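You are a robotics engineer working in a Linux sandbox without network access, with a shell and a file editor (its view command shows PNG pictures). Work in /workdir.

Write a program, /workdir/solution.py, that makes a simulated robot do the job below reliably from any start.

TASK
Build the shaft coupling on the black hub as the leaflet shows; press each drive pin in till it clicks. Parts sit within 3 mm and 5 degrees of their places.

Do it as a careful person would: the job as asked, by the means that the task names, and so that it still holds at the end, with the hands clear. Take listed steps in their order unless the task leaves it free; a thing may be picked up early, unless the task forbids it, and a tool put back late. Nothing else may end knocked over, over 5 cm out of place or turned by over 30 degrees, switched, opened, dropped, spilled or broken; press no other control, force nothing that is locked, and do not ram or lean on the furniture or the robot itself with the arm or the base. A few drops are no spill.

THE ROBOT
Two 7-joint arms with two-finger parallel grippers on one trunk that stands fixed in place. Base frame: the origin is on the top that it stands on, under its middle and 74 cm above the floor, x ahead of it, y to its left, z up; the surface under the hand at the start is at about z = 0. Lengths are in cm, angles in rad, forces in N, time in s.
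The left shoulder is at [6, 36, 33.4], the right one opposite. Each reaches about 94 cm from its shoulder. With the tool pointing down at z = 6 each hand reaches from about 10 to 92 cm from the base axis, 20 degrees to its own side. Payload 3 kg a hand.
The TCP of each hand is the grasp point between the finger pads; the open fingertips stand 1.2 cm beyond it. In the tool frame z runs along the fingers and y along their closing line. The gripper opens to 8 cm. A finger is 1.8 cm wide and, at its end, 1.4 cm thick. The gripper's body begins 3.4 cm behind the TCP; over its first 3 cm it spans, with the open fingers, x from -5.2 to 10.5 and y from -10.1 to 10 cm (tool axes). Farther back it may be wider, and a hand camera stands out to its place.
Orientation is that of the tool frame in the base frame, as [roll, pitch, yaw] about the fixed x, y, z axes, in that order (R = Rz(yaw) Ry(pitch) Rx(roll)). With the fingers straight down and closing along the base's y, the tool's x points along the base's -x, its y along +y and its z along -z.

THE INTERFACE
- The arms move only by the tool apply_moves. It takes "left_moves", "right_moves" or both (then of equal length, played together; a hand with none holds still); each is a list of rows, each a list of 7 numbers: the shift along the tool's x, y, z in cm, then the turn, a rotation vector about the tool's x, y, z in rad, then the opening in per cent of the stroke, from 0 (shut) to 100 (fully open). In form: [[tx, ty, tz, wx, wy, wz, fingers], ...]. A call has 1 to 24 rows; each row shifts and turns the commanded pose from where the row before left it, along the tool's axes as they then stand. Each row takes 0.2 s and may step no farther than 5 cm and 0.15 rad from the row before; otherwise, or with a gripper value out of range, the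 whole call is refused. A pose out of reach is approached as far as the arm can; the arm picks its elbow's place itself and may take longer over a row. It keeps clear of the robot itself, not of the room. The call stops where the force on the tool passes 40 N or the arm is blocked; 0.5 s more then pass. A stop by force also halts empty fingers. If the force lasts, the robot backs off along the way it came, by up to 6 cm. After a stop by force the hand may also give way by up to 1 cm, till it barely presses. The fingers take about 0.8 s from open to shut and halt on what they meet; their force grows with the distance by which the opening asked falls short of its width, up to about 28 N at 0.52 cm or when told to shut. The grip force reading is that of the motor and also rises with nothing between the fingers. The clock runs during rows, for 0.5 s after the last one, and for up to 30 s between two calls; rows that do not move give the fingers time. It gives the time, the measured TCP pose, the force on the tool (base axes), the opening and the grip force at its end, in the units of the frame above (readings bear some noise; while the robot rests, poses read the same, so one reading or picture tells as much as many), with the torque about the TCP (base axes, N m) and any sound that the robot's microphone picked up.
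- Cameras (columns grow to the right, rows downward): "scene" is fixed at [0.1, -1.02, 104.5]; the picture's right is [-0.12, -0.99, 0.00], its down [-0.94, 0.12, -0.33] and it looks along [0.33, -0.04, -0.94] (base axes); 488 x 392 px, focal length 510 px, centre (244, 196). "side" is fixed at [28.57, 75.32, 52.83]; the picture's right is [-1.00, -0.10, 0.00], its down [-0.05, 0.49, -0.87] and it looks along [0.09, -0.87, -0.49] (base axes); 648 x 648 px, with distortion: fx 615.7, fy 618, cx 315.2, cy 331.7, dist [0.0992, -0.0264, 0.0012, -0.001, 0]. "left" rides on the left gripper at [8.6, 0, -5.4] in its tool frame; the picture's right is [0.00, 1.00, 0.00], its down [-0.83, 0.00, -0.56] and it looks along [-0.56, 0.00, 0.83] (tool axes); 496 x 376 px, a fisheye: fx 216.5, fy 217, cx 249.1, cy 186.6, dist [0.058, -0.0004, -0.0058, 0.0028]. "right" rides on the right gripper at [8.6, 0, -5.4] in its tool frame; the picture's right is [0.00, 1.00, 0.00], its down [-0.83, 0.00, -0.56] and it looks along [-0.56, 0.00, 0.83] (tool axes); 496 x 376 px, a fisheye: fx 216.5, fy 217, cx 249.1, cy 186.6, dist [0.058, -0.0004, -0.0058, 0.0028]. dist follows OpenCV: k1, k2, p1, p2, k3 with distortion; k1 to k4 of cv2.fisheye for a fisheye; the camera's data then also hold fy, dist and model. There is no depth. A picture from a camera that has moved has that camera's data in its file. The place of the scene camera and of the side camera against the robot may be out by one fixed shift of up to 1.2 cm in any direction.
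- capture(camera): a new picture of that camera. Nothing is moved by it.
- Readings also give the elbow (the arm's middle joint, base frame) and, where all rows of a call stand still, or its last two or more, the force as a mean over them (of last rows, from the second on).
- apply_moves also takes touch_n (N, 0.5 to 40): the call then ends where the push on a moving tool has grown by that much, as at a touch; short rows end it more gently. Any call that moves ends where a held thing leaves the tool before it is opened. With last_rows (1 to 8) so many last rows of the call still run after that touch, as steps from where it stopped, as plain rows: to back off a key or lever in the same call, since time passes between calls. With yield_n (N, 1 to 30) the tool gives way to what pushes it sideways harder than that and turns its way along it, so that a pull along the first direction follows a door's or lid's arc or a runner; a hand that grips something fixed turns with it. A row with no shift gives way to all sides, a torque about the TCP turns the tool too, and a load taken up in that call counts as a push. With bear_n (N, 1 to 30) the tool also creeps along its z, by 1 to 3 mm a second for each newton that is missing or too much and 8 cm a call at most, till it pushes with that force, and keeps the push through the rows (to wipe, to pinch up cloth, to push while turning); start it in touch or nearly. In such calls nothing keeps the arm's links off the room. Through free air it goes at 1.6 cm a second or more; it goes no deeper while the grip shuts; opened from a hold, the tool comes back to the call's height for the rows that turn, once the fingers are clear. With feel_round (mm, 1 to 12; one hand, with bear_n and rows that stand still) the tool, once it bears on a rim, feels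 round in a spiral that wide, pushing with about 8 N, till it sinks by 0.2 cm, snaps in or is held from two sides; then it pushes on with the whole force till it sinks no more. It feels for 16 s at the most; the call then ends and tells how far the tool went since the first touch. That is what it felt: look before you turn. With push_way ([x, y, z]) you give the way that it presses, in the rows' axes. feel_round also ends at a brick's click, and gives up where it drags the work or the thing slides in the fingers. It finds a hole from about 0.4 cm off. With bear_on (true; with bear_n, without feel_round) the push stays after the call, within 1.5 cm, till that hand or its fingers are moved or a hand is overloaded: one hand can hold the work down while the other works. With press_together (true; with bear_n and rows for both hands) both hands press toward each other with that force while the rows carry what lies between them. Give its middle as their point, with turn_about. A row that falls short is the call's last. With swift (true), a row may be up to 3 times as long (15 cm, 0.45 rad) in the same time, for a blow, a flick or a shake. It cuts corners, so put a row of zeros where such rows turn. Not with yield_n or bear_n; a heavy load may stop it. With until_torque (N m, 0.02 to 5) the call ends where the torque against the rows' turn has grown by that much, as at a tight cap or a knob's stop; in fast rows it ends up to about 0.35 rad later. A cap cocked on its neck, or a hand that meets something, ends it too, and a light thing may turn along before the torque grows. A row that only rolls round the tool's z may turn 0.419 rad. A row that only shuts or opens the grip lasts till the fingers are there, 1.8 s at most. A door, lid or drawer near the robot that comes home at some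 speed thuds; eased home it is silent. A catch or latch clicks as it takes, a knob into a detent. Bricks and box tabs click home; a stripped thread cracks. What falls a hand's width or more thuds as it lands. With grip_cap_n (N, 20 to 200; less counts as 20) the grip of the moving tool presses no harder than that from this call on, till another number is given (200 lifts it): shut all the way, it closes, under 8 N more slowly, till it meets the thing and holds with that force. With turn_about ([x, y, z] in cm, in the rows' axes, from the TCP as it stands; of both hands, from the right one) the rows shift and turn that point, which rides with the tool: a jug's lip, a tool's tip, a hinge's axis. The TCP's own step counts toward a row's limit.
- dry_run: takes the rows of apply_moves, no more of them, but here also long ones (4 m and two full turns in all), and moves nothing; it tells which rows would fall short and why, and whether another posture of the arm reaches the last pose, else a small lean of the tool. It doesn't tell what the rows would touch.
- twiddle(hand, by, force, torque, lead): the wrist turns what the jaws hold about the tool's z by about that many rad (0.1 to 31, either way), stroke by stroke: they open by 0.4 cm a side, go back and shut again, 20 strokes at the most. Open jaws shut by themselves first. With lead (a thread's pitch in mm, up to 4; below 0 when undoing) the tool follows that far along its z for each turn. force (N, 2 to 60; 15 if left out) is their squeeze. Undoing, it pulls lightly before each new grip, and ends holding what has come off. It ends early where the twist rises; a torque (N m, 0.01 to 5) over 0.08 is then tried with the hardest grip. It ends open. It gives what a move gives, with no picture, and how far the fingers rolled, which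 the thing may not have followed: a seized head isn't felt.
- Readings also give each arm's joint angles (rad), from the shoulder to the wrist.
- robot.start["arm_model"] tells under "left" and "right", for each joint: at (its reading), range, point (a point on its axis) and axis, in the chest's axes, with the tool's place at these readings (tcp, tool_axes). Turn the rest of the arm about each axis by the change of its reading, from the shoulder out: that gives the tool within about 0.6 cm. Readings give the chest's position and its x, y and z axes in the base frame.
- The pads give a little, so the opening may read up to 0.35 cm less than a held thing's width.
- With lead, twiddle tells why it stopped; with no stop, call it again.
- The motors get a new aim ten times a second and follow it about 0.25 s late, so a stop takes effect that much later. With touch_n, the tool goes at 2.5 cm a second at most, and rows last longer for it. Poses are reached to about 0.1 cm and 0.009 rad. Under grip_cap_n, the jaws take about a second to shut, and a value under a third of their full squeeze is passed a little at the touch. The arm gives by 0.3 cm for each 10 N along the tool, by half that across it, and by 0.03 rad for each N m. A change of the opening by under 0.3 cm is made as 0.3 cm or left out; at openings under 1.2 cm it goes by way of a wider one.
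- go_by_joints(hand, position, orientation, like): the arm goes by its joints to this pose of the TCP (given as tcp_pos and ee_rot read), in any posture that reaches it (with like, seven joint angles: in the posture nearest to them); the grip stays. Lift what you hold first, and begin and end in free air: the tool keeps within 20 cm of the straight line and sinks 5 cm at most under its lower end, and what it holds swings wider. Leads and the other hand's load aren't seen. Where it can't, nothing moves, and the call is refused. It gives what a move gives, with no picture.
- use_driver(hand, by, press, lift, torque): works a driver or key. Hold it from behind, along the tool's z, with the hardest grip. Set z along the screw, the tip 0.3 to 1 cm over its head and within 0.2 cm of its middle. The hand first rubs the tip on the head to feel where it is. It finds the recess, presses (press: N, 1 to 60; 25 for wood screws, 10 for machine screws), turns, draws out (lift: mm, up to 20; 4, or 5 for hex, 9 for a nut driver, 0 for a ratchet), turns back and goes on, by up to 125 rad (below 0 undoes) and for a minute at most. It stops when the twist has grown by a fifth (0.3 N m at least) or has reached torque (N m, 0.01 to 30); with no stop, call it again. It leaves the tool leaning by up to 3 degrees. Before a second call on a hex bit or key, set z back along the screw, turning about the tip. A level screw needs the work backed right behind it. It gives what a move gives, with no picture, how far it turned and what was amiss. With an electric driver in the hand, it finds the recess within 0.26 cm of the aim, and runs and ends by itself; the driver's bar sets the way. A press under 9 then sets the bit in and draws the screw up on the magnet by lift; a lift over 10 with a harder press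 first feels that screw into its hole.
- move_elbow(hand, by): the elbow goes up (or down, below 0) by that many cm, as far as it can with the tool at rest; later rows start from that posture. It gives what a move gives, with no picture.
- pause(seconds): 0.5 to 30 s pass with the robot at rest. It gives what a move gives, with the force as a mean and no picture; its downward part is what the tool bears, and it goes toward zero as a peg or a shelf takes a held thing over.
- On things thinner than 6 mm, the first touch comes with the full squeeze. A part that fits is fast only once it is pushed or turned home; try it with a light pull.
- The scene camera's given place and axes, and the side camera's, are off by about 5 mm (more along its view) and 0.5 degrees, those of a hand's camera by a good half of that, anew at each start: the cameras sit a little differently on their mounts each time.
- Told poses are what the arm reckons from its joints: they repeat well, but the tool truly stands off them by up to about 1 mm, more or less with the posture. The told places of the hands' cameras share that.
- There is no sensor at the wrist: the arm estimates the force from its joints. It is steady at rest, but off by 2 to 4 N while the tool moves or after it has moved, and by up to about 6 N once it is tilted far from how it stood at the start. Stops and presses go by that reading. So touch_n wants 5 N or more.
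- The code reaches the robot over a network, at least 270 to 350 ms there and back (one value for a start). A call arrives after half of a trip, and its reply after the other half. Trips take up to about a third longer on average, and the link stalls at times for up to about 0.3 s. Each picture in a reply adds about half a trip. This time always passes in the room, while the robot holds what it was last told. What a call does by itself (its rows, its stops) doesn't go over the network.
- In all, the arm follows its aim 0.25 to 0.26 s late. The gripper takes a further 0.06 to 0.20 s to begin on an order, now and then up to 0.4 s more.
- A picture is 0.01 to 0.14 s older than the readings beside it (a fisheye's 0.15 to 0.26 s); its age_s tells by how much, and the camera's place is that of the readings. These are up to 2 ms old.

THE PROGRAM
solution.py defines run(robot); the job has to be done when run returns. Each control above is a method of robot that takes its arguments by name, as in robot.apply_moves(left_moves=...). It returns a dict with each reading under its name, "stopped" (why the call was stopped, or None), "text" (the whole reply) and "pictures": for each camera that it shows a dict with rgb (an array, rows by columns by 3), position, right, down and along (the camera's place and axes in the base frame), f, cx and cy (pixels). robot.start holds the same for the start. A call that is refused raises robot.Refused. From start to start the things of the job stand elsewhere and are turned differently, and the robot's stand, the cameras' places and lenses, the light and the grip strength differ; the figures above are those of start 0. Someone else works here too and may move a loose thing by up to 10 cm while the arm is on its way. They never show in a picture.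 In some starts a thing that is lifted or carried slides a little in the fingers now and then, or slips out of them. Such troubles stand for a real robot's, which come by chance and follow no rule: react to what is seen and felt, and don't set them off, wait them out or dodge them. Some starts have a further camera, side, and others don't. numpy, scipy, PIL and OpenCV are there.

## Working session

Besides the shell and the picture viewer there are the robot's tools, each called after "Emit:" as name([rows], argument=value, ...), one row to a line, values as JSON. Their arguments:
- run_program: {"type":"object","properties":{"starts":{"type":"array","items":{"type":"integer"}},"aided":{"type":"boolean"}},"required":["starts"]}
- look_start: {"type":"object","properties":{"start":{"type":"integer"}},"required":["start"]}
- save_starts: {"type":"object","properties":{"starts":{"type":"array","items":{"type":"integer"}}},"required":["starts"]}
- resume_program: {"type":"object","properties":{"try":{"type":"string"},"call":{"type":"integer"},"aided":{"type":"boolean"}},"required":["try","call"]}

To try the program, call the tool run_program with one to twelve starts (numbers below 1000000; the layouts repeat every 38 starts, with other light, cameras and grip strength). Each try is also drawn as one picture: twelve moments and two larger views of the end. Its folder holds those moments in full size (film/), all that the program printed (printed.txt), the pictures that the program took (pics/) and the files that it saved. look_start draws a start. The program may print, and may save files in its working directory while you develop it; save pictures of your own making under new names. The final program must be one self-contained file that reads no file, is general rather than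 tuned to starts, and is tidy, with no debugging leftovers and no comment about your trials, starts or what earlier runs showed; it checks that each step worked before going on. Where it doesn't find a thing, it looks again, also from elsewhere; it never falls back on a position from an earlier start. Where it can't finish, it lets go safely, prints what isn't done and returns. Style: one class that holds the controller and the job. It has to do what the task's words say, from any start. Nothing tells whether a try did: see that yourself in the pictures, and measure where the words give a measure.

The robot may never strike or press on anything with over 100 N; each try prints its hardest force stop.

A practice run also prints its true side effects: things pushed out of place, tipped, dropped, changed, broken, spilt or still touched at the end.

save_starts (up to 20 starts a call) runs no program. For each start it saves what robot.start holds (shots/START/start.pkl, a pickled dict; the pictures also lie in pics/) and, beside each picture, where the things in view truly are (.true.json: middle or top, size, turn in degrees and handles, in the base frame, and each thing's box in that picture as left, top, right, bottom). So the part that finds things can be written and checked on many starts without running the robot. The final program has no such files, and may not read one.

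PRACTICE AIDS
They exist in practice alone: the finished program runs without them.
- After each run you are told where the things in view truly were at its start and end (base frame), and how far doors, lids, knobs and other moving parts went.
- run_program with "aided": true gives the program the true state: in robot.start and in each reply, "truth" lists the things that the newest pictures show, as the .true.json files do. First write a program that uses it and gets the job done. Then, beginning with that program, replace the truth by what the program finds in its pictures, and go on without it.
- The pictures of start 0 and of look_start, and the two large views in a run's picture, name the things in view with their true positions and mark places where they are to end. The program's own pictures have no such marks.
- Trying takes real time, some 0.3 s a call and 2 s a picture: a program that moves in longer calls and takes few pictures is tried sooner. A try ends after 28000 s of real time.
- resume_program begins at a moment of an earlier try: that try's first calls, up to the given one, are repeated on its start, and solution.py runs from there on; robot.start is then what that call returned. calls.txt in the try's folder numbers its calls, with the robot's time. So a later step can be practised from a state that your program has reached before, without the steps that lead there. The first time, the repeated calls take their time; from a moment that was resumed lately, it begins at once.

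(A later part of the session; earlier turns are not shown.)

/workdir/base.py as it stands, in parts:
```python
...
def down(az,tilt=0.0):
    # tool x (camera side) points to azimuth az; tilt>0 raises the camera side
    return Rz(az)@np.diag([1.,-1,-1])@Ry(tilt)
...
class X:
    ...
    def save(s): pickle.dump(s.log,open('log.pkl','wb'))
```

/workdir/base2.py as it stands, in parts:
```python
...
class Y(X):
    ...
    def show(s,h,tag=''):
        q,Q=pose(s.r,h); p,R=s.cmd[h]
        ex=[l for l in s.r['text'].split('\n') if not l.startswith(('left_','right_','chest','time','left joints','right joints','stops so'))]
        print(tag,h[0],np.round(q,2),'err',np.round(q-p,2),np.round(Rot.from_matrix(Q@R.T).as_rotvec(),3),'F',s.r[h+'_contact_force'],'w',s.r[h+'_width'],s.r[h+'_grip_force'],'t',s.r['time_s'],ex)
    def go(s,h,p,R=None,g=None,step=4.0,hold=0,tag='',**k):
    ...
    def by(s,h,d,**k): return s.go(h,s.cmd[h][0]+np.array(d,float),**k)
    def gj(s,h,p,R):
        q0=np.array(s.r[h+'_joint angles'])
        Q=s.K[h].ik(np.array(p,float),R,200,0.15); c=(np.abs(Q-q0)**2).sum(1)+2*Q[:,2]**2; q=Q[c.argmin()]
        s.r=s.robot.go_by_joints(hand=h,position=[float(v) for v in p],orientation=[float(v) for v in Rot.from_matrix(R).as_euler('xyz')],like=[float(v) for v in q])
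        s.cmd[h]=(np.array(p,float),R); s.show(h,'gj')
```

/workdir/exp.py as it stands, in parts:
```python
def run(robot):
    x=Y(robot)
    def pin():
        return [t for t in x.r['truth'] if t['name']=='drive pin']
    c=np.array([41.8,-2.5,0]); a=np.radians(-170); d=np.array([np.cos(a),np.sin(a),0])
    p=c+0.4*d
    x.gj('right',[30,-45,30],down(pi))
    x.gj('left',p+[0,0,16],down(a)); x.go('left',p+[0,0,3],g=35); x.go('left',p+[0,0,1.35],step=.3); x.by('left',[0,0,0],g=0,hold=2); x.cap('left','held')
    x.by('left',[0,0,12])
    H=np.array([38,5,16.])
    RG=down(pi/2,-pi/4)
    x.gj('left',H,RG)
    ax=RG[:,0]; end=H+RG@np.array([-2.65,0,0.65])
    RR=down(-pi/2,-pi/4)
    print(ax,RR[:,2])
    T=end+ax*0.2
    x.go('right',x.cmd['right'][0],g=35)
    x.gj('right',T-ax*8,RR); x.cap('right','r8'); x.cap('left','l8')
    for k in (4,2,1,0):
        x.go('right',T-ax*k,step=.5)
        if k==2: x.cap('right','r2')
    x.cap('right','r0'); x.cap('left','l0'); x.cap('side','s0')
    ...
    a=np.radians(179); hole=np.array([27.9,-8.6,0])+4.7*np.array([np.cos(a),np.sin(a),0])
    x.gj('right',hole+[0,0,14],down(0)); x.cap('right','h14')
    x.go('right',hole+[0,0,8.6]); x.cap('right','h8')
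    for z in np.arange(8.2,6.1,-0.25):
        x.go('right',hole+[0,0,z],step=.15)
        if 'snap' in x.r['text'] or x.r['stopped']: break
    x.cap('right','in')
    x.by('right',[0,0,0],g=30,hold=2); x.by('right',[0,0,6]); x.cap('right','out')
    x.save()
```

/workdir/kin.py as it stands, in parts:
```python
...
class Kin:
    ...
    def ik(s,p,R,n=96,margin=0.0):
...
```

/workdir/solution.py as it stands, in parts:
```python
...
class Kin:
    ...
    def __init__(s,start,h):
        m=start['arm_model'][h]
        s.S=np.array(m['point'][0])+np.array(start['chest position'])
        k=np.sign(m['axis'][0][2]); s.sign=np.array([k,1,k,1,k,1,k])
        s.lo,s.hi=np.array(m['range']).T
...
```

View /workdir/v/a.png

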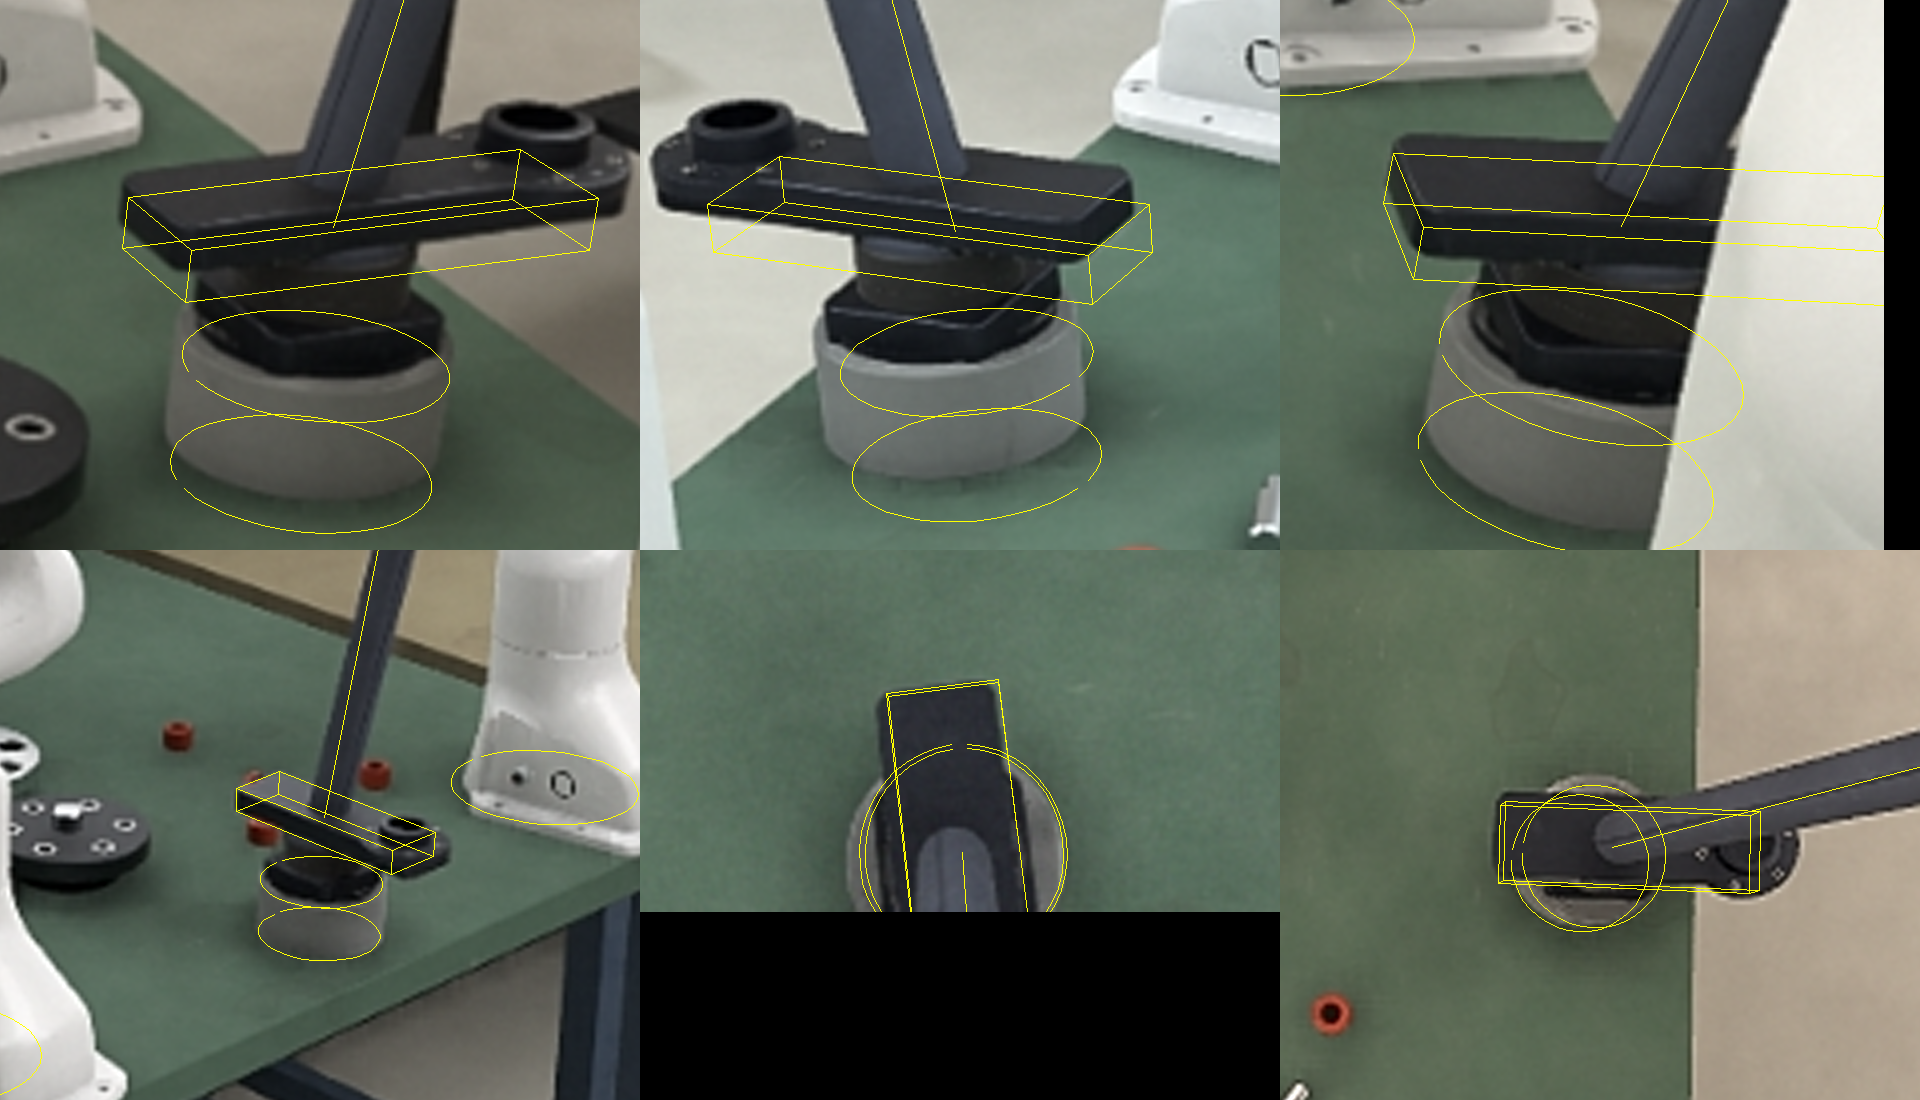

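```bash
cd /workdir; cat > t.py <<'EOF'
from base import *; from kin import *
np.set_printoptions(precision=2,suppress=True,linewidth=150)
s=pickle.load(open('shots/0/start.pkl','rb')); pi=np.pi
K={h:Kin(s,h) for h in ('left','right')}
def best(h,p,R):
    Q=K[h].ik(p,R,64,0.1)
    if not len(Q): return 99,None
    m=np.minimum(Q-K[h].lo,K[h].hi-Q)
    c=Q[:,2]**2+0.5*Q[:,4]**2+(np.maximum(0,0.7-m)**2).sum(1)*8+0.1*(Q[:,6]-.5*(-1 if h=='right' else 1))**2
    return c.min(),Q[c.argmin()]
rng=np.random.default_rng(0); out=[]
for i in range(6000):
    H=np.array([rng.uniform(32,46),rng.uniform(-20,20),rng.uniform(12,22)]); az=rng.uniform(-pi,pi); t=rng.uniform(-1.2,0); ro=rng.uniform(-1,1)*(i%2)
    RG=down(az,t)@Rot.from_rotvec([ro,0,0]).as_matrix()
    RR=np.stack([RG[:,2],-RG[:,1],RG[:,0]],1)
    a,qa=best('left',H,RG); b,qb=best('right',H+RG@[-2.45,0,.65],RR)
    out.append((a+b,H,np.degrees([az,t,ro]),qa,qb))
out.sort(key=lambda o:o[0])
for o in out[:10]: print(round(o[0],2),*o[1:])
print()
for o in [o for o in out if o[2][2]==0][:10]: print(round(o[0],2),*o[1:])
EOF
python3 t.py
```

```text
0.52 [ 42.59 -15.8   13.72] [170.38 -13.6   15.61] [0.89 0.44 0.06 2.16 0.03 0.19 0.71] [ 0.18  0.74  0.07  1.71  0.41  1.95 -2.56]
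0.58 [ 40.05 -16.39  19.2 ] [161.34 -19.14  11.18] [ 1.1   0.3  -0.11  2.21 -0.07  0.25  0.71] [ 0.05  0.46  0.16  1.99  0.48  1.82 -2.56]
0.58 [ 35.6  -14.64  15.87] [174.23  -5.18  12.5 ] [1.02 0.29 0.02 2.25 0.14 0.37 0.8 ] [ 0.26  0.67  0.06  1.89  0.45  2.   -2.65]
0.59 [ 35.11 -19.48  19.58] [-172.91  -10.84   17.05] [ 1.26  0.3  -0.17  2.18 -0.06  0.32  1.26] [ 0.22  0.52  0.13  1.95  0.21  2.03 -2.65]
0.59 [ 45.84 -14.32  20.41] [177.97 -24.21  23.74] [ 1.01  0.32 -0.11  2.25 -0.01 -0.01  0.8 ] [ 0.18  0.63  0.16  1.62  0.29  1.99 -2.38]
0.61 [ 43.18 -16.12  17.39] [167.27 -17.35   7.21] [ 1.06  0.38 -0.11  2.1  -0.2   0.36  0.9 ] [ 0.11  0.63  0.13  1.78  0.42  1.92 -2.65]
0.63 [ 44.47 -10.19  13.6 ] [-176.74   -4.75   23.08] [0.54 0.39 0.36 2.27 0.36 0.15 0.53] [ 0.31  1.03  0.1   1.27  0.38  2.26 -2.38]
0.63 [ 45.47 -18.44  12.2 ] [177.88  -5.74  -0.  ] [ 1.    0.61 -0.05  1.78 -0.08  0.7   0.99] [ 0.12  0.98  0.15  1.41  0.27  2.18 -2.83]
0.63 [43.73 -4.64 12.95] [164.48  -7.14   9.17] [0.82 0.3  0.01 2.34 0.21 0.33 0.35] [ 0.23  0.92  0.17  1.51  0.62  1.97 -2.47]
0.64 [ 45.32 -15.85  18.37] [171.59  -7.5    0.  ] [ 0.93  0.44  0.01  1.89 -0.15  0.73  0.9 ] [ 0.11  0.81  0.15  1.52  0.41  2.16 -2.74]

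0.63 [ 45.47 -18.44  12.2 ] [177.88  -5.74  -0.  ] [ 1.    0.61 -0.05  1.78 -0.08  0.7   0.99] [ 0.12  0.98  0.15  1.41  0.27  2.18 -2.83]
0.64 [ 45.32 -15.85  18.37] [171.59  -7.5    0.  ] [ 0.93  0.44  0.01  1.89 -0.15  0.73  0.9 ] [ 0.11  0.81  0.15  1.52  0.41  2.16 -2.74]
0.64 [ 41.12 -11.09  16.57] [-178.17   -0.1    -0.  ] [ 0.87  0.34  0.07  2.08 -0.04  0.73  0.99] [ 0.23  0.92  0.18  1.47  0.4   2.24 -2.74]
0.64 [ 42.95 -11.05  15.36] [-167.93   -2.13    0.  ] [ 0.89  0.38  0.02  2.05 -0.06  0.69  1.17] [ 0.34  1.03  0.13  1.26  0.27  2.35 -2.83]
0.65 [38.55 -5.52 17.24] [-169.39   -3.51   -0.  ] [ 0.95  0.17 -0.03  2.32 -0.08  0.63  1.17] [ 0.4   0.92  0.16  1.42  0.39  2.24 -2.74]
0.65 [41.6  -8.3  15.75] [-178.34   -1.68   -0.  ] [ 0.81  0.3   0.09  2.17 -0.08  0.66  0.99] [ 0.19  0.98  0.29  1.41  0.38  2.2  -2.65]
0.66 [41.71 -6.79 19.93] [-164.43   -5.65    0.  ] [ 0.94  0.19 -0.04  2.21 -0.13  0.71  1.26] [ 0.36  0.95  0.22  1.26  0.28  2.36 -2.74]
0.66 [ 42.74 -11.33  17.78] [-163.39   -1.95    0.  ] [ 0.86  0.34  0.06  2.04 -0.07  0.75  1.26] [ 0.33  0.99  0.19  1.26  0.2   2.39 -2.83]
0.66 [ 41.11 -11.94  15.74] [-177.45   -6.      0.  ] [ 1.04  0.35 -0.09  2.1  -0.1   0.64  1.08] [ 0.16  0.87  0.26  1.54  0.31  2.13 -2.74]
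0.67 [ 43.72 -18.15  15.43] [-171.61   -4.73    0.  ] [ 1.03  0.53 -0.06  1.81 -0.06  0.77  1.17] [ 0.23  0.91  0.11  1.44  0.19  2.26 -2.92]
```

```bash
cd /workdir; sed -i 's/^    a,qa=best/    if RG[0,0]<-0.15 or RG[0,2]<-0.2: continue\n    a,qa=best/; s/range(6000)/range(25000)/; s/rng.uniform(-20,20)/rng.uniform(-30,30)/' t.py; python3 t.py
```

```text
1.41 [ 41.63 -26.76  13.07] [ 98.54 -12.51   0.  ] [ 1.02  0.68  0.03  1.67  0.11  0.59 -0.47] [-0.61  0.38  0.29  2.48  1.01  1.41 -2.83]
1.69 [ 45.48 -17.85  14.  ] [ 98.18 -17.56  -0.  ] [ 0.73  0.52  0.2   1.96  0.13  0.4  -0.65] [-0.42  0.33  0.37  2.47  1.21  1.25 -2.74]
1.79 [ 45.97 -18.97  16.36] [91.74 -2.89 -0.  ] [ 0.98  0.57 -0.04  1.72  0.07  0.82 -0.65] [-0.48  0.4   0.33  2.47  1.32  1.46 -2.83]
1.83 [ 42.63 -20.87  18.07] [95.96 -6.48  0.  ] [ 0.86  0.51  0.14  1.79 -0.02  0.75 -0.47] [ 0.03  0.27 -0.22  2.53  1.28  1.61 -2.83]
1.88 [45.86 25.63 14.63] [ 78.1 -65.3   0. ] [ 0.11  0.27 -0.25  2.44  1.12  1.37 -2.74] [ 0.88  0.58  0.12  1.83  0.29  0.35 -0.65]
1.9 [ 44.51 -21.99  21.22] [ 98.23 -34.64   0.  ] [ 0.58  0.46  0.44  2.    0.45  0.2  -0.92] [ 0.03 -0.07 -0.09  2.58  1.04  1.2  -2.47]
1.92 [ 38.93 -28.02  17.56] [ 95.49 -14.     0.  ] [ 1.02  0.6   0.07  1.7   0.09  0.62 -0.47] [-0.09  0.16 -0.29  2.62  1.07  1.54 -2.83]
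1.93 [ 42.56 -24.19  17.59] [ 99.33 -26.49  -0.  ] [ 0.81  0.53  0.23  1.92  0.25  0.29 -0.65] [-0.66  0.08  0.49  2.58  1.04  1.28 -2.65]
2.04 [ 45.03 -28.75  18.08] [ 89.7  -22.16   0.  ] [ 0.85  0.67  0.19  1.6   0.18  0.56 -0.74] [-0.96  0.14  0.65  2.56  1.07  1.29 -2.65]
2.06 [ 35.53 -26.73  12.62] [ 97.15 -10.03  -0.  ] [ 1.09  0.62  0.04  1.77  0.06  0.58 -0.38] [-0.79  0.35  0.39  2.65  0.97  1.38 -2.92]

1.41 [ 41.63 -26.76  13.07] [ 98.54 -12.51   0.  ] [ 1.02  0.68  0.03  1.67  0.11  0.59 -0.47] [-0.61  0.38  0.29  2.48  1.01  1.41 -2.83]
1.69 [ 45.48 -17.85  14.  ] [ 98.18 -17.56  -0.  ] [ 0.73  0.52  0.2   1.96  0.13  0.4  -0.65] [-0.42  0.33  0.37  2.47  1.21  1.25 -2.74]
1.79 [ 45.97 -18.97  16.36] [91.74 -2.89 -0.  ] [ 0.98  0.57 -0.04  1.72  0.07  0.82 -0.65] [-0.48  0.4   0.33  2.47  1.32  1.46 -2.83]
1.83 [ 42.63 -20.87  18.07] [95.96 -6.48  0.  ] [ 0.86  0.51  0.14  1.79 -0.02  0.75 -0.47] [ 0.03  0.27 -0.22  2.53  1.28  1.61 -2.83]
1.88 [45.86 25.63 14.63] [ 78.1 -65.3   0. ] [ 0.11  0.27 -0.25  2.44  1.12  1.37 -2.74] [ 0.88  0.58  0.12  1.83  0.29  0.35 -0.65]
1.9 [ 44.51 -21.99  21.22] [ 98.23 -34.64   0.  ] [ 0.58  0.46  0.44  2.    0.45  0.2  -0.92] [ 0.03 -0.07 -0.09  2.58  1.04  1.2  -2.47]
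1.92 [ 38.93 -28.02  17.56] [ 95.49 -14.     0.  ] [ 1.02  0.6   0.07  1.7   0.09  0.62 -0.47] [-0.09  0.16 -0.29  2.62  1.07  1.54 -2.83]
1.93 [ 42.56 -24.19  17.59] [ 99.33 -26.49  -0.  ] [ 0.81  0.53  0.23  1.92  0.25  0.29 -0.65] [-0.66  0.08  0.49  2.58  1.04  1.28 -2.65]
2.04 [ 45.03 -28.75  18.08] [ 89.7  -22.16   0.  ] [ 0.85  0.67  0.19  1.6   0.18  0.56 -0.74] [-0.96  0.14  0.65  2.56  1.07  1.29 -2.65]
2.06 [ 35.53 -26.73  12.62] [ 97.15 -10.03  -0.  ] [ 1.09  0.62  0.04  1.77  0.06  0.58 -0.38] [-0.79  0.35  0.39  2.65  0.97  1.38 -2.92]
```

```bash
cd /workdir; python3 - <<'EOF'
s=open('exp.py').read()
s=s.replace("H=np.array([38,5,16.])","H=np.array([42,-15,17.])").replace("RG=down(pi/2,-pi/4)","RG=down(pi/2+.1,-.35)").replace("RR=down(-pi/2,-pi/4)","RR=np.stack([RG[:,2],-RG[:,1],RG[:,0]],1)").replace("x.gj('right',[30,-45,30],down(pi))","x.gj('right',[40,-45,30],down(-pi/2,-.5))")
s=s.replace("    x.save()","""    c=np.array([27.9,-8.6,0])
    x.go('right',c+[0,0,14],g=50); x.go('right',c+[0,0,5.4],step=1); x.by('right',[0,0,0],g=0,hold=2)
    x.by('right',[0,0,.5],hold=4); x.by('right',[-8,0,0],step=1); x.by('right',[0,0,-.5],step=.2); x.by('right',[0,0,0],g=60,hold=2);x.by('right',[0,0,12])
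    x.save()""")
open('exp.py','w').write(s)
s=open('base2.py').read()
s=s.replace("c=(np.abs(Q-q0)**2).sum(1)+2*Q[:,2]**2","c=0.05*(np.abs(Q-q0)**2).sum(1)+Q[:,2]**2+.5*Q[:,4]**2+8*(np.maximum(0,.7-np.minimum(Q-s.K[h].lo,s.K[h].hi-Q))**2).sum(1)").replace("'t',s.r['time_s'],ex)","np.round(s.r[h+'_joint angles'],2),ex,file=open('out.txt','a'))")
open('base2.py','w').write(s)
EOF
cat base.py kin.py base2.py exp.py > solution.py
```

```text
(no output)
```

Emit:
run_program(starts=[0], aided=true)

```text
start 0: the program ran to its end; ended at 78 s after 51 calls; force stops 0; side effects: none; picture: runs/009_start0/film.png
truly, at the start (base frame, cm): driving hub middle [27.9, -8.6, 2.7], turned 179.0 degrees; brass collar middle [58.8, 23.9, 0.4], turned -175.0 degrees; rubber buffer middle [33.0, -21.9, 1.0], turned 19.0 degrees; brass collar middle [18.8, 7.5, 0.4], turned -16.0 degrees; rubber buffer middle [49.8, -15.9, 1.0], turned -127.0 degrees; brass collar middle [44.7, -28.4, 0.4], turned 44.0 degrees; rubber buffer middle [28.2, -20.0, 1.0], turned -169.0 degrees; brass collar middle [44.2, 10.5, 0.4], turned -134.0 degrees; rubber buffer middle [13.5, -20.5, 1.0], turned -105.0 degrees; brass collar middle [42.5, 28.2, 0.4], turned 177.0 degrees; rubber buffer middle [23.1, -28.8, 1.0], turned 177.0 degrees; brass collar middle [17.1, 16.1, 0.4], turned 65.0 degrees; rubber buffer middle [37.7, -18.9, 1.0], turned 92.0 degrees; nylon spacer middle [51.7, -5.0, 0.5], turned 2.0 degrees; driven hub middle [38.9, -42.5, 2.3], turned -101.0 degrees; drive pin middle [41.8, -2.5, 0.7], turned -170.0 degrees
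truly, at the end (base frame, cm): driving hub middle [20.0, -8.7, 2.7], turned 178.0 degrees; brass collar middle [58.8, 23.9, 0.4], turned -175.0 degrees; rubber buffer middle [33.0, -21.9, 1.0], turned 19.0 degrees; brass collar middle [18.8, 7.5, 0.4], turned -16.0 degrees; rubber buffer middle [49.8, -15.9, 1.0], turned -127.0 degrees; brass collar middle [44.7, -28.4, 0.4], turned 44.0 degrees; rubber buffer middle [28.2, -20.0, 1.0], turned -169.0 degrees; brass collar middle [44.2, 10.5, 0.4], turned -134.0 degrees; rubber buffer middle [13.5, -20.5, 1.0], turned -105.0 degrees; brass collar middle [42.5, 28.2, 0.4], turned 177.0 degrees; rubber buffer middle [23.1, -28.8, 1.0], turned 177.0 degrees; brass collar middle [17.1, 16.1, 0.4], turned 65.0 degrees; rubber buffer middle [37.7, -18.9, 1.0], turned 92.0 degrees; nylon spacer middle [51.7, -5.0, 0.5], turned 2.0 degrees; driven hub middle [38.9, -42.5, 2.3], turned -101.0 degrees; drive pin middle [15.3, -8.5, 4.7], turned 179.0 degrees
[-0.09378079  0.93467976 -0.34289781] [-0.09378079  0.93467976 -0.34289781]
[-0.9, 0.3, 0.4]
```

```bash
cd /workdir; cut -c1-330 runs/009_start0/out.txt
```

```text
gj r [ 40.03 -44.99  29.94] err [ 0.03  0.01 -0.06] [0.003 0.003 0.002] F [-1.1, -1.0, -2.7] w 8.0 0.0 [-0.38 -0.43 -0.09  2.6   0.43  1.24 -2.23] []
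gj l [41.34 -2.57 15.95] err [-0.07 -0.   -0.05] [-0.001 -0.005  0.   ] F [1.2, -0.2, 1.4] w 8.0 0.1 [ 0.72  0.2   0.11  2.32 -0.04  0.62  1.03] []
 l [41.4  -2.59  3.03] err [-0.01 -0.02  0.03] [0.002 0.    0.   ] F [-0.5, -0.6, 1.7] w 2.79 0.0 [ 0.78  0.51  0.04  2.28 -0.05  0.35  1.04] []
 l [41.4  -2.62  1.28] err [-0.01 -0.05 -0.07] [-0.    -0.002  0.   ] F [-0.2, 0.0, 2.6] w 2.79 0.1 [ 0.79  0.56  0.03  2.26 -0.06  0.32  1.04] []
 l [41.38 -2.55  1.3 ] err [-0.03  0.02 -0.05] [-0.    -0.002  0.   ] F [-0.7, 0.6, 2.0] w 1.28 28.1 [ 0.79  0.56  0.03  2.27 -0.06  0.32  1.04] []
 l [41.39 -2.55 13.26] err [-0.02  0.02 -0.09] [0.002 0.    0.   ] F [-0.8, 0.4, 0.7] w 1.28 28.4 [ 0.77  0.26  0.06  2.32 -0.03  0.57  1.02] []
gj l [ 42.02 -15.02  17.  ] err [ 0.02 -0.02  0.  ] [-0.004  0.003  0.005] F [0.8, -0.5, 1.2] w 1.28 27.9 [ 0.77  0.36  0.18  2.15  0.34  0.35 -0.83] []
 r [ 40.03 -44.99  29.97] err [ 0.03  0.01 -0.03] [ 0.001 -0.005  0.001] F [-1.2, -2.5, -2.1] w 2.81 0.1 [-0.38 -0.44 -0.09  2.61  0.43  1.24 -2.23] []
gj r [ 43.03 -24.94  19.93] err [ 0.03  0.05 -0.04] [ 0.002 -0.003  0.004] F [-3.6, -4.0, 0.6] w 2.81 0.0 [-0.1   0.06 -0.07  2.6   1.17  1.39 -2.67] []
 r [ 42.68 -21.23  18.59] err [ 0.05  0.02 -0.01] [-0.    -0.003  0.002] F [-1.8, -1.8, 1.5] w 2.81 0.1 [-0.05  0.08 -0.01  2.62  1.27  1.33 -2.69] []
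 r [ 42.41 -19.37  17.93] err [-0.03  0.01  0.01] [-0.    -0.003  0.004] F [-2.5, -4.9, 0.3] w 2.81 0.1 [-0.03  0.09  0.01  2.63  1.32  1.3  -2.71] []
 r [ 42.37 -18.5   17.53] err [ 0.02 -0.05 -0.04] [-0.    -0.004  0.002] F [-3.0, -2.6, 1.6] w 2.81 0.0 [-0.01  0.1   0.03  2.63  1.35  1.28 -2.71] []
 r [ 42.23 -17.49  17.25] err [-0.02  0.02  0.02] [-0.    -0.003  0.004] F [-2.2, -3.4, -0.4] w 2.81 0.0 [ 0.    0.11  0.04  2.63  1.38  1.27 -2.72] []
 r [ 42.25 -17.51  17.25] err [-0.    0.    0.02] [-0.    -0.004  0.002] F [-1.9, -3.6, -0.3] w 1.3 28.3 [ 0.    0.11  0.04  2.63  1.38  1.27 -2.72] []
 l [ 42.01 -15.02  16.98] err [ 0.01 -0.02 -0.02] [-0.005  0.003 -0.001] F [-0.6, 0.3, 0.9] w 2.79 0.0 [ 0.77  0.36  0.19  2.15  0.34  0.36 -0.84] []
 l [ 41.7  -12.23  24.51] err [-0.03  0.04 -0.  ] [-0.001 -0.003 -0.001] F [1.9, -0.7, 1.0] w 2.79 0.1 [ 0.74  0.15  0.18  2.21  0.32  0.5  -0.82] []
gj l [30.03 45.02 29.99] err [ 0.03  0.02 -0.01] [-0.004  0.002 -0.004] F [0.7, -1.6, 1.5] w 2.79 0.0 [-1.18 -1.28  0.74  2.89  0.7   1.48 -1.02] []
gj r [23.19 -8.51 14.02] err [-0.01  0.01  0.02] [-0.004  0.002  0.002] F [-0.7, -0.1, -0.9] w 1.3 27.7 [-0.01 -0.56  1.24  2.89  0.93  0.68 -2.77] []
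 r [23.21 -8.53  8.67] err [ 0.01 -0.01  0.07] [-0.004  0.004  0.002] F [0.2, 0.6, -1.0] w 1.3 28.1 [-0.41 -0.3   1.67  2.88  0.94  0.38 -2.78] []
 r [23.19 -8.54  8.26] err [-0.01 -0.02  0.06] [-0.004  0.004  0.   ] F [-0.7, -0.2, 0.0] w 1.3 27.8 [-0.47 -0.29  1.73  2.88  0.94  0.36 -2.79] []
 r [23.19 -8.52  8.05] err [-0.01 -0.    0.1 ] [-0.004  0.004  0.   ] F [-1.3, -0.6, -0.7] w 1.3 27.6 [-0.51 -0.29  1.77  2.88  0.95  0.35 -2.79] []
 r [23.22 -8.46  7.78] err [0.02 0.06 0.08] [-0.002 -0.     0.002] F [1.4, 1.3, 1.1] w 1.3 28.1 [-0.56 -0.29  1.82  2.87  0.96  0.34 -2.8 ] []
 r [23.24 -8.48  7.56] err [0.04 0.04 0.11] [-0.002 -0.     0.002] F [-0.5, 0.9, 1.3] w 1.3 28.2 [-0.59 -0.29  1.86  2.87  0.98  0.33 -2.81] []
 r [23.24 -8.48  7.32] err [0.04 0.04 0.12] [0.002 0.    0.002] F [-0.4, 2.8, 1.5] w 1.3 28.2 [-0.63 -0.29  1.9   2.86  1.    0.32 -2.83] []
 r [23.23 -8.47  7.11] err [0.03 0.05 0.16] [0.002 0.    0.002] F [0.4, 3.2, 6.1] w 1.3 28.8 [-0.66 -0.29  1.93  2.86  1.01  0.32 -2.84] []
 r [23.24 -8.48  6.96] err [0.04 0.04 0.26] [-0.002  0.002  0.   ] F [-1.3, 0.6, 9.6] w 1.3 28.0 [-0.68 -0.3   1.95  2.86  1.02  0.33 -2.85] []
 r [23.26 -8.48  6.71] err [0.06 0.04 0.26] [0.001 0.002 0.001] F [0.2, 0.6, 8.1] w 1.3 27.8 [-0.71 -0.3   1.99  2.85  1.05  0.32 -2.87] ['heard: snap']
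 r [23.26 -8.49  6.7 ] err [0.06 0.03 0.25] [0.001 0.002 0.001] F [1.6, 0.5, -1.4] w 2.42 0.0 [-0.71 -0.3   1.99  2.85  1.05  0.32 -2.87] []
 r [23.23 -8.46 12.57] err [0.03 0.06 0.12] [0.002 0.    0.   ] F [0.4, -1.2, -0.7] w 2.42 0.1 [-0.06 -0.48  1.31  2.9   0.93  0.59 -2.76] []
 r [27.92 -8.62 14.12] err [ 0.02 -0.02  0.12] [-0.001  0.004  0.002] F [0.4, -1.4, -2.0] w 4.01 0.0 [-0.21 -0.46  1.28  2.83  0.82  0.62 -2.82] []
 r [27.89 -8.62  5.47] err [-0.01 -0.02  0.07] [-0.001  0.     0.   ] F [0.3, -1.4, -0.3] w 4.01 0.1 [-1.12 -0.33  2.25  2.77  1.02  0.3  -2.98] []
 r [27.87 -8.6   5.48] err [-0.03  0.    0.08] [-0.001  0.002  0.002] F [-0.5, -0.7, -0.1] w 2.37 28.0 [-1.11 -0.33  2.25  2.77  1.02  0.3  -2.98] []
 r [27.84 -8.65  5.5 ] err [-0.06 -0.05 -0.4 ] [-0.001  0.002  0.   ] F [2.5, 0.9, -17.2] w 2.37 28.1 [-1.11 -0.33  2.25  2.77  1.02  0.3  -2.98] []
 r [19.93 -8.63  5.74] err [ 0.03 -0.03 -0.16] [0.001 0.    0.   ] F [4.3, -1.9, -12.4] w 2.37 27.9 [-0.86 -0.22  2.23  2.9   1.01  0.2  -2.76] []
 r [19.9  -8.64  5.73] err [ 0.   -0.04  0.33] [-0.  0.  0.] F [-1.8, -5.4, 19.7] w 2.37 28.1 [-0.86 -0.22  2.24  2.9   1.01  0.2  -2.76] []
 r [19.9  -8.65  5.71] err [ 0.   -0.05  0.31] [-0.    -0.     0.002] F [1.4, 0.7, -2.5] w 4.79 0.1 [-0.86 -0.22  2.24  2.9   1.01  0.2  -2.76] []
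 r [19.88 -8.63 17.45] err [-0.02 -0.03  0.05] [0.002 0.    0.002] F [0.4, -0.5, -0.6] w 4.79 0.0 [ 0.3  -0.7   1.01  2.94  0.84  0.81 -2.62] []
```

```bash
mkdir -p /workdir/src && cd /workdir/src && cat > a_head.py <<'EOF'
"""Builds the pin-and-buffer shaft coupling on the black hub. Lengths in cm, angles in rad."""
from types import SimpleNamespace as Record

import cv2
import numpy as np
from scipy.optimize import least_squares
from scipy.spatial.transform import Rotation

OTHER = {"left": "right", "right": "left"}
UP = np.array([0.0, 0.0, 1.0])
SIXTH = np.pi / 3

# The arm: upper arm, forearm and wrist-to-TCP offsets, each in its own link's axes.
UPPER_ARM, FOREARM, HAND = np.array([[8.25, 0, 31.6], [-8.25, 0, 38.4], [-8.8, 0, 20.7]])
STROKE = 8.0
TIP = 1.2

# The parts. The "cover" is the silver driven hub.
HUB_RADIUS, FACE, BOLT_RADIUS = 6.8, 3.8, 4.7
SPIGOT_RADIUS, SPIGOT_TOP = 1.2, 5.4
PIN_LENGTH, PIN_SHANK, PIN_RADIUS, PIN_THIN, PIN_TOP = 4.5, 3.0, 0.7, 0.5, 6.85
COVER_PLATE, COVER_HOLE, BOSS_RADIUS, BOSS_TOP = 1.75, 1.39, 2.25, 4.6
RACK_TOP, LEAFLET_TOP, LEAFLET_LEAN = 2.0, 27.0, 0.55
RINGS = {
    "spacer": Record(radius=2.3, bore=1.22, height=0.9, seat=FACE, grip=1.45),
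    "collar": Record(radius=1.2, bore=0.74, height=0.8, seat=FACE, grip=1.4),
    "buffer": Record(radius=1.3, bore=0.73, height=2.0, seat=FACE + 0.8, grip=2.0),
}
TABLE = Record(near=-5.0, far=79.0, side=62.0)


def turn_y(a):
    c, s, o = np.cos(a), np.sin(a), np.zeros_like(a)
    return np.stack([c, o, s, o, o + 1, o, -s, o, c], -1).reshape(np.shape(a) + (3, 3))


def turn_z(a):
    c, s, o = np.cos(a), np.sin(a), np.zeros_like(a)
    return np.stack([c, -s, o, s, c, o, o, o, o + 1], -1).reshape(np.shape(a) + (3, 3))


def wrap(a, period=2 * np.pi):
    return (a + period / 2) % period - period / 2


def heading(a):
    return np.stack([np.cos(a), np.sin(a), np.zeros_like(a)], -1)


def at(xy, z=0.0):
    return np.array([xy[0], xy[1], z], float)


def apart(a, b):
    return float(np.hypot(a[0] - b[0], a[1] - b[1]))


def downward(azimuth, tilt=0.0):
    """Tool axes with the fingers down and the camera toward azimuth; tilt raises the camera."""
    return turn_z(float(azimuth)) @ np.diag([1.0, -1.0, -1.0]) @ turn_y(float(tilt))


def block(xy, top, radius=0.0, half=(0.0, 0.0), yaw=0.0, bottom=-9.0, lean=0.0):
    """An obstacle: an upright box with rounded corners, leaning along its own x."""
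    return [xy[0], xy[1], yaw, half[0], half[1], radius, bottom, top, lean]


def gaps(balls, blocks):
    """For each set of balls (..., n, 4), the least distance to any of the blocks."""
    least = np.full(balls.shape[:-2], 99.0)
    low, high = balls[..., :3].reshape(-1, 3).min(0) - 12, balls[..., :3].reshape(-1, 3).max(0) + 12
    for x, y, yaw, hx, hy, radius, bottom, top, lean in blocks:
        span = np.hypot(hx, hy) + radius + abs(lean) * top
        if not (low[0] - span < x < high[0] + span and low[1] - span < y < high[1] + span and low[2] < top):
            continue
        dx, dy, z = balls[..., 0] - x, balls[..., 1] - y, balls[..., 2]
        u = (np.abs(dx * np.cos(yaw) + dy * np.sin(yaw) - lean * z) - hx) / np.hypot(1, lean)
        v = np.abs(dy * np.cos(yaw) - dx * np.sin(yaw)) - hy
        side = np.hypot(np.maximum(u, 0), np.maximum(v, 0)) + np.minimum(np.maximum(u, v), 0) - radius
        over = np.maximum(z - top, bottom - z)
        gap = np.hypot(np.maximum(side, 0), np.maximum(over, 0)) + np.minimum(np.maximum(side, over), 0)
        least = np.minimum(least, (gap - balls[..., 3]).min(-1))
    return least


def placed(balls, position, axes):
    """Tool-frame balls (n, 4) in the base frame, for one pose or a stack of poses."""
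    centres = np.asarray(position)[..., None, :] + balls[:, :3] @ np.swapaxes(axes, -1, -2)
    return np.concatenate([centres, np.broadcast_to(balls[:, 3:], centres.shape[:-1] + (1,))], -1)


def finger_balls(opening):
    return np.array([[x, side * (opening / 2 + share * min(2.65, 1.4 + 0.35 * (TIP - z))), z, 0.0]
                     for z in (TIP, 0.5, -0.3, -1.2, -2.3, -3.4) for x in (-0.9, 0, 0.9)
                     for share in (0, 0.33, 0.67, 1) for side in (-1, 1)])


BODY = np.array([[x, y, z, 1.0] for x, z in ((-1.3, -4.4), (1.3, -4.4), (-2.2, -7), (2.2, -7), (-2.2, -9), (2.2, -9))
                 for y in np.linspace(-9.3, 9.3, 13)]
                + [[-4.7, y, z, 0.6] for y in (-1.5, 0, 1.5) for z in (-4.9, -6.3, -7.7, -9)]
                + [[8.6, 0, -6.3, 2.6], [6, 0, -9, 2], [0, 0, -13, 5.5], [0, 0, -18, 5.5], [0, 0, -24, 5.5]])


class CouplingBuilder:
    def __init__(self, robot):
        self.robot = robot
        self.reading = robot.start
        self.arms = {}
        for hand in OTHER:
            model = robot.start["arm_model"][hand]
            way = np.sign(model["axis"][0][2])
            low, high = np.array(model["range"]).T
            self.arms[hand] = Record(
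                shoulder=np.array(model["point"][0]) + robot.start["chest position"], low=low, high=high,
                signs=np.array([way, 1, way, 1, way, 1, way]), aim=self.pose(hand), opening=STROKE,
                load=None, parked=False, lens_fix=np.zeros(6))
        self.parts = []
        self.hub = self.rack = None
        self.leaflet = block((70, 0), LEAFLET_TOP, half=(20, TABLE.side))
        self.out_of_reach = []
EOF
cat > b_motion.py <<'EOF'

    # ------------------------------------------------------------------ kinematics

    def pose(self, hand):
        axes = Rotation.from_euler("xyz", self.reading[hand + "_ee_rot"]).as_matrix()
        return np.array(self.reading[hand + "_tcp_pos"], float), axes

    def joints(self, hand):
        return np.array(self.reading[hand + "_joint angles"], float)

    def forward(self, hand, joints):
        """TCP, tool axes and balls along the links, for one posture or a stack of them."""
        arm = self.arms[hand]
        q = np.moveaxis(np.asarray(joints) * arm.signs, -1, 0)
        upper = turn_z(q[0]) @ turn_y(q[1]) @ turn_z(q[2])
        fore = upper @ turn_y(q[3])
        palm = fore @ turn_z(q[4]) @ turn_y(q[5])
        elbow = arm.shoulder + upper @ UPPER_ARM
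        wrist = elbow + fore @ FOREARM
        centres = np.stack([(arm.shoulder + elbow) / 2] + [elbow + (wrist - elbow) * k / 4 for k in range(5)], -2)
        links = np.concatenate([centres, np.full(centres.shape[:-1] + (1,), 8.0)], -1)
        return wrist + palm @ HAND, palm @ turn_z(q[6]), links

    def postures(self, hand, position, axes):
        """The postures that reach a pose, found by sweeping the last joint."""
        arm = self.arms[hand]
        q7 = np.linspace(arm.low[6], arm.high[6], 96) * arm.signs[6]
        palm = axes @ turn_z(-q7)
        reach = position - palm @ HAND - arm.shoulder
        a, b = np.linalg.norm(UPPER_ARM), np.linalg.norm(FOREARM)
        with np.errstate(invalid="ignore"):
            q4 = (np.arctan2(UPPER_ARM[0], UPPER_ARM[2]) - np.arctan2(FOREARM[0], FOREARM[2])
                  + np.arccos(((reach ** 2).sum(-1) - a * a - b * b) / (2 * a * b)))
            seen = turn_y(-q4) @ UPPER_ARM + FOREARM
            u, v, w = np.einsum("nij,ni->jn", palm, reach)
            spread = np.arccos(seen[:, 2] / np.hypot(u, w))
        found = []
        for flip in (1, -1):
            q6 = wrap(np.arctan2(-u, w) + flip * spread)
            q5 = wrap(np.arctan2(0, seen[:, 0]) - np.arctan2(v, u * np.cos(q6) + w * np.sin(q6)))
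            upper = palm @ turn_y(-q6) @ turn_z(-q5) @ turn_y(-q4)
            for e in (1, -1):
                found.append(np.stack([np.arctan2(e * upper[:, 1, 2], e * upper[:, 0, 2]),
                                       e * np.arccos(np.clip(upper[:, 2, 2], -1, 1)),
                                       np.arctan2(e * upper[:, 2, 1], -e * upper[:, 2, 0]), q4, q5, q6, q7], -1))
        found = np.concatenate(found) * arm.signs
        return found[((found > arm.low + 0.08) & (found < arm.high - 0.08)).all(1)]

    def easiest(self, hand, position, axes, near=None):
        """The least strained posture for a pose and its strain, or (None, inf)."""
        arm = self.arms[hand]
        q = self.postures(hand, position, axes)
        if not len(q):
            return None, np.inf
        slack = np.minimum(q - arm.low, arm.high - q)
        strain = q[:, 2] ** 2 + 0.5 * q[:, 4] ** 2 + (np.maximum(0, 0.6 - slack) ** 2) @ [8, 8, 8, 4, 8, 8, 8]
        best = (strain if near is None else strain + 5 * ((q - near) ** 2).sum(1)).argmin()
        return q[best], strain[best]

    # ------------------------------------------------------------------ obstacles

    def fixtures(self):
        """The robot's mast and arm bases, the wall, the leaflet and the rack."""
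        blocks = [block((0, 0), 8, 5.3), block((-2.5, 0), 12.3, half=(9.6, 2.8), bottom=9.5),
                  block((1.7, 0), 100, 2.5, lean=-0.17), block((TABLE.far + 20, 0), 200, half=(20, 200)), self.leaflet]
        for arm in self.arms.values():
            blocks.append(block(arm.shoulder - [3, 0, 0], 14, 6, half=(5.5, 3.5)))
            blocks.append(block(arm.shoulder, 42, 8))
        return blocks + (self.rack or [])

    def obstacles(self, without=None):
        return self.fixtures()

    def travel_blocks(self, hand):
        """Everything that a travelling arm has to keep clear of, the other arm included."""
        position, axes, links = self.forward(OTHER[hand], self.joints(OTHER[hand]))
        balls = np.concatenate([links, placed(BODY[::3], position, axes), placed(BODY[-5:], position, axes)])
        return (self.obstacles() + [block((0, 0), 0, half=(200, 200))]
                + [block(b, b[2] + b[3], b[3], bottom=b[2] - b[3]) for b in balls])

    def tool_balls(self, hand):
        arm = self.arms[hand]
        balls = [BODY, finger_balls(arm.opening)]
        if arm.load == "cover":
            balls.append([[*(6 * heading(a))[:2], 2.8, 1.2] for a in np.arange(0, 6.2, 0.3)])
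        elif arm.load:
            balls.append([[0, 0, 2.2, 2.3]])
        return np.concatenate(balls)

    # ------------------------------------------------------------------ motion

    def take_reply(self, hand, reply):
        self.reading = reply
        self.arms[hand].parked = False
        if reply["stopped"] or "out of reach" in reply["text"]:
            self.arms[hand].aim = self.pose(hand)

    def move(self, hand, position=None, axes=None, step=4.0, rest=0, **options):
        """Straight line to a pose; tells whether it ran through."""
        arm = self.arms[hand]
        start, turned = arm.aim
        position = start if position is None else np.asarray(position, float)
        axes = turned if axes is None else axes
        turn = Rotation.from_matrix(turned.T @ axes).as_rotvec()
        count = int(np.ceil(max(np.linalg.norm(position - start) / step, np.linalg.norm(turn) / 0.12, 1e-6)))
        fingers = 100 * arm.opening / STROKE
        rows = []
        for _ in range(count):
            rows.append([*(turned.T @ (position - start) / count).tolist(), *(turn / count).tolist(), fingers])
            turned = turned @ Rotation.from_rotvec(turn / count).as_matrix()
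        rows += [[0, 0, 0, 0, 0, 0, fingers]] * rest
        arm.aim = position, axes
        self.heard = ""
        for first in range(0, len(rows), 24):
            self.take_reply(hand, self.robot.apply_moves(**{hand + "_moves": rows[first:first + 24]}, **options))
            self.heard += self.reading["text"]
            if arm.aim[0] is not position:
                return False
        return True

    def shift(self, hand, by, **options):
        return self.move(hand, self.arms[hand].aim[0] + by, **options)

    def set_fingers(self, hand, opening, rest=1, **options):
        self.arms[hand].opening = float(np.clip(opening, 0, STROKE))
        return self.move(hand, rest=rest, **options)

    def way_is_clear(self, hand, postures, blocks):
        path = np.concatenate([np.linspace(a, b, int(np.abs(b - a).max() / 0.06) + 2)
                               for a, b in zip(postures, postures[1:])])
        position, axes, links = self.forward(hand, path)
        gap = gaps(np.concatenate([placed(self.tool_balls(hand), position, axes), links[:, 2:]], 1), blocks)
        from_start, from_goal = (np.linalg.norm(position - position[k], axis=1) for k in (0, -1))
        wanted = np.minimum(3.0, np.minimum(gap[0] + 0.15 * from_start, gap[-1] + 0.15 * from_goal) - 0.3)
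        return (gap >= wanted).all()

    def follow(self, hand, start, goal, splits=2):
        """One leg by the joints; a leg that the robot refuses is halved."""
        position, axes, _ = self.forward(hand, goal)
        try:
            reply = self.robot.go_by_joints(hand=hand, position=position.tolist(), like=goal.tolist(),
                                            orientation=Rotation.from_matrix(axes).as_euler("xyz").tolist())
        except self.robot.Refused:
            middle = (start + goal) / 2
            return splits > 0 and self.follow(hand, start, middle, splits - 1) and self.follow(hand, middle, goal, splits - 1)
        self.arms[hand].aim = position, axes
        self.take_reply(hand, reply)
        if reply["stopped"]:
            raise RuntimeError(f"the {hand} arm was stopped on its way: {reply['stopped']}")
        return True

    def travel(self, hand, position, axes, alone=True):
        """Through free air to a pose, over higher points if the direct way is not clear."""
        if alone:
            self.park(OTHER[hand])
        goal, _ = self.easiest(hand, position, axes)
        blocks = self.travel_blocks(hand)
        side = np.sign(self.arms[hand].shoulder[1])
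        high_point, _ = self.easiest(hand, at((38, 18 * side), 40), downward(np.pi))
        for lift_here, lift_there, detour in ((0, 0, 0), (6, 6, 0), (0, 14, 0), (14, 0, 0), (14, 14, 0), (0, 0, 1),
                                              (25, 25, 0), (14, 14, 1), (25, 25, 1)):
            if goal is None:
                break
            start = self.joints(hand)
            here = self.pose(hand)
            route = [start]
            if lift_here:
                route.append(self.easiest(hand, here[0] + lift_here * UP, here[1], start)[0])
            if detour:
                route.append(high_point)
            if lift_there:
                route.append(self.easiest(hand, position + lift_there * UP, axes, goal)[0])
            route = [q for q in route if q is not None] + [goal]
            if self.way_is_clear(hand, route, blocks) and all(self.follow(hand, a, b) for a, b in zip(route, route[1:])):
                return
        self.out_of_reach.append((hand, position, axes))
        raise RuntimeError(f"the {hand} arm finds no way to {np.round(position)}")

    def park(self, hand):
        arm = self.arms[hand]
        if not arm.parked:
            side = np.sign(arm.shoulder[1])
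            self.travel(hand, at(arm.shoulder + [34, 18 * side, 0], 42), downward(np.pi + 0.3 * side), alone=False)
            arm.parked = True
EOF
cat > ../exp.py <<'EOF'

    def viewpoint(self, xy, height, hands=tuple(OTHER)):
        best = None
        blocks = self.obstacles()
        for hand in hands:
            for tilt in (0.55, 0.25):
                for azimuth in np.arange(0, 6.2, np.pi / 6):
                    axes = downward(azimuth, tilt)
                    position = at(xy, height) - axes @ [8.6, 0, -5.4]
                    q, strain = self.easiest(hand, position, axes)
                    cost = strain + 2 * (0.55 - tilt) + 0.01 * apart(xy, self.arms[hand].shoulder) + (0 if self.arms[OTHER[hand]].parked else 0.3)
                    if q is not None and (best is None or cost < best[0]) and gaps(placed(self.tool_balls(hand), position, axes), blocks) > 2:
                        best = cost, hand, position, axes
        return best

import pickle
def run(robot):
    b=CouplingBuilder(robot); L=[]
    def cap(h,tag):
        r=robot.capture(camera=h); L.append(dict(tag=tag,hand=h,pic=r['pictures'][h],pose=b.pose(h),q=b.joints(h),truth=r.get('truth'),opening=b.arms[h].opening))
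    for h in OTHER: b.move(h,at(b.pose(h)[0],40))
    out=open('out.txt','w')
    for xy in ((20,-14),(45,-14),(58,-40),(30,-42),(20,14),(45,14),(58,40),(30,42)):
        c,h,p,R=b.viewpoint(xy,40)
        try: b.travel(h,p,R); cap(h,'survey')
        except RuntimeError as e: print(e)
        print(xy,h,round(c,2),b.joints(h).round(2),b.reading['time_s'],file=out)
    T={}
    for l in L:
        for t in l['truth']: T[t['name']]=np.array(t['centre'])
    hub=T['driving hub']
    for h in ('left','right'):
        base=np.arctan2(*(b.arms[h].shoulder-hub)[1::-1])
        for da,tilt,z in ((-1.3,0,17),(0,0,17),(1.3,0,17),(0,.5,24)):
            R=downward(base+da,tilt); p=at(hub,z)
            for k in range(6):
                q,s=b.easiest(h,p,R)
                if s<3 and gaps(placed(b.tool_balls(h),p,R),b.obstacles())>1.5: break
                p=p+[2.5,0,1]
            try: b.travel(h,p,R); cap(h,'hub')
            except RuntimeError as e: print(e)
            print('hub',h,k,round(s,2),b.joints(h).round(2),b.reading['time_s'],file=out)
    for n,z in (('driven hub',22),('drive pin',15)):
        v=b.viewpoint(T[n],z)
        if v:
            try: b.travel(*v[1:]); cap(v[1],n)
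            except RuntimeError as e: print(e)
    pickle.dump(L,open('log.pkl','wb'))
EOF
cd ..; cat src/a_head.py src/b_motion.py exp.py > solution.py; python3 -c "import solution"
```

```text
(no output)
```

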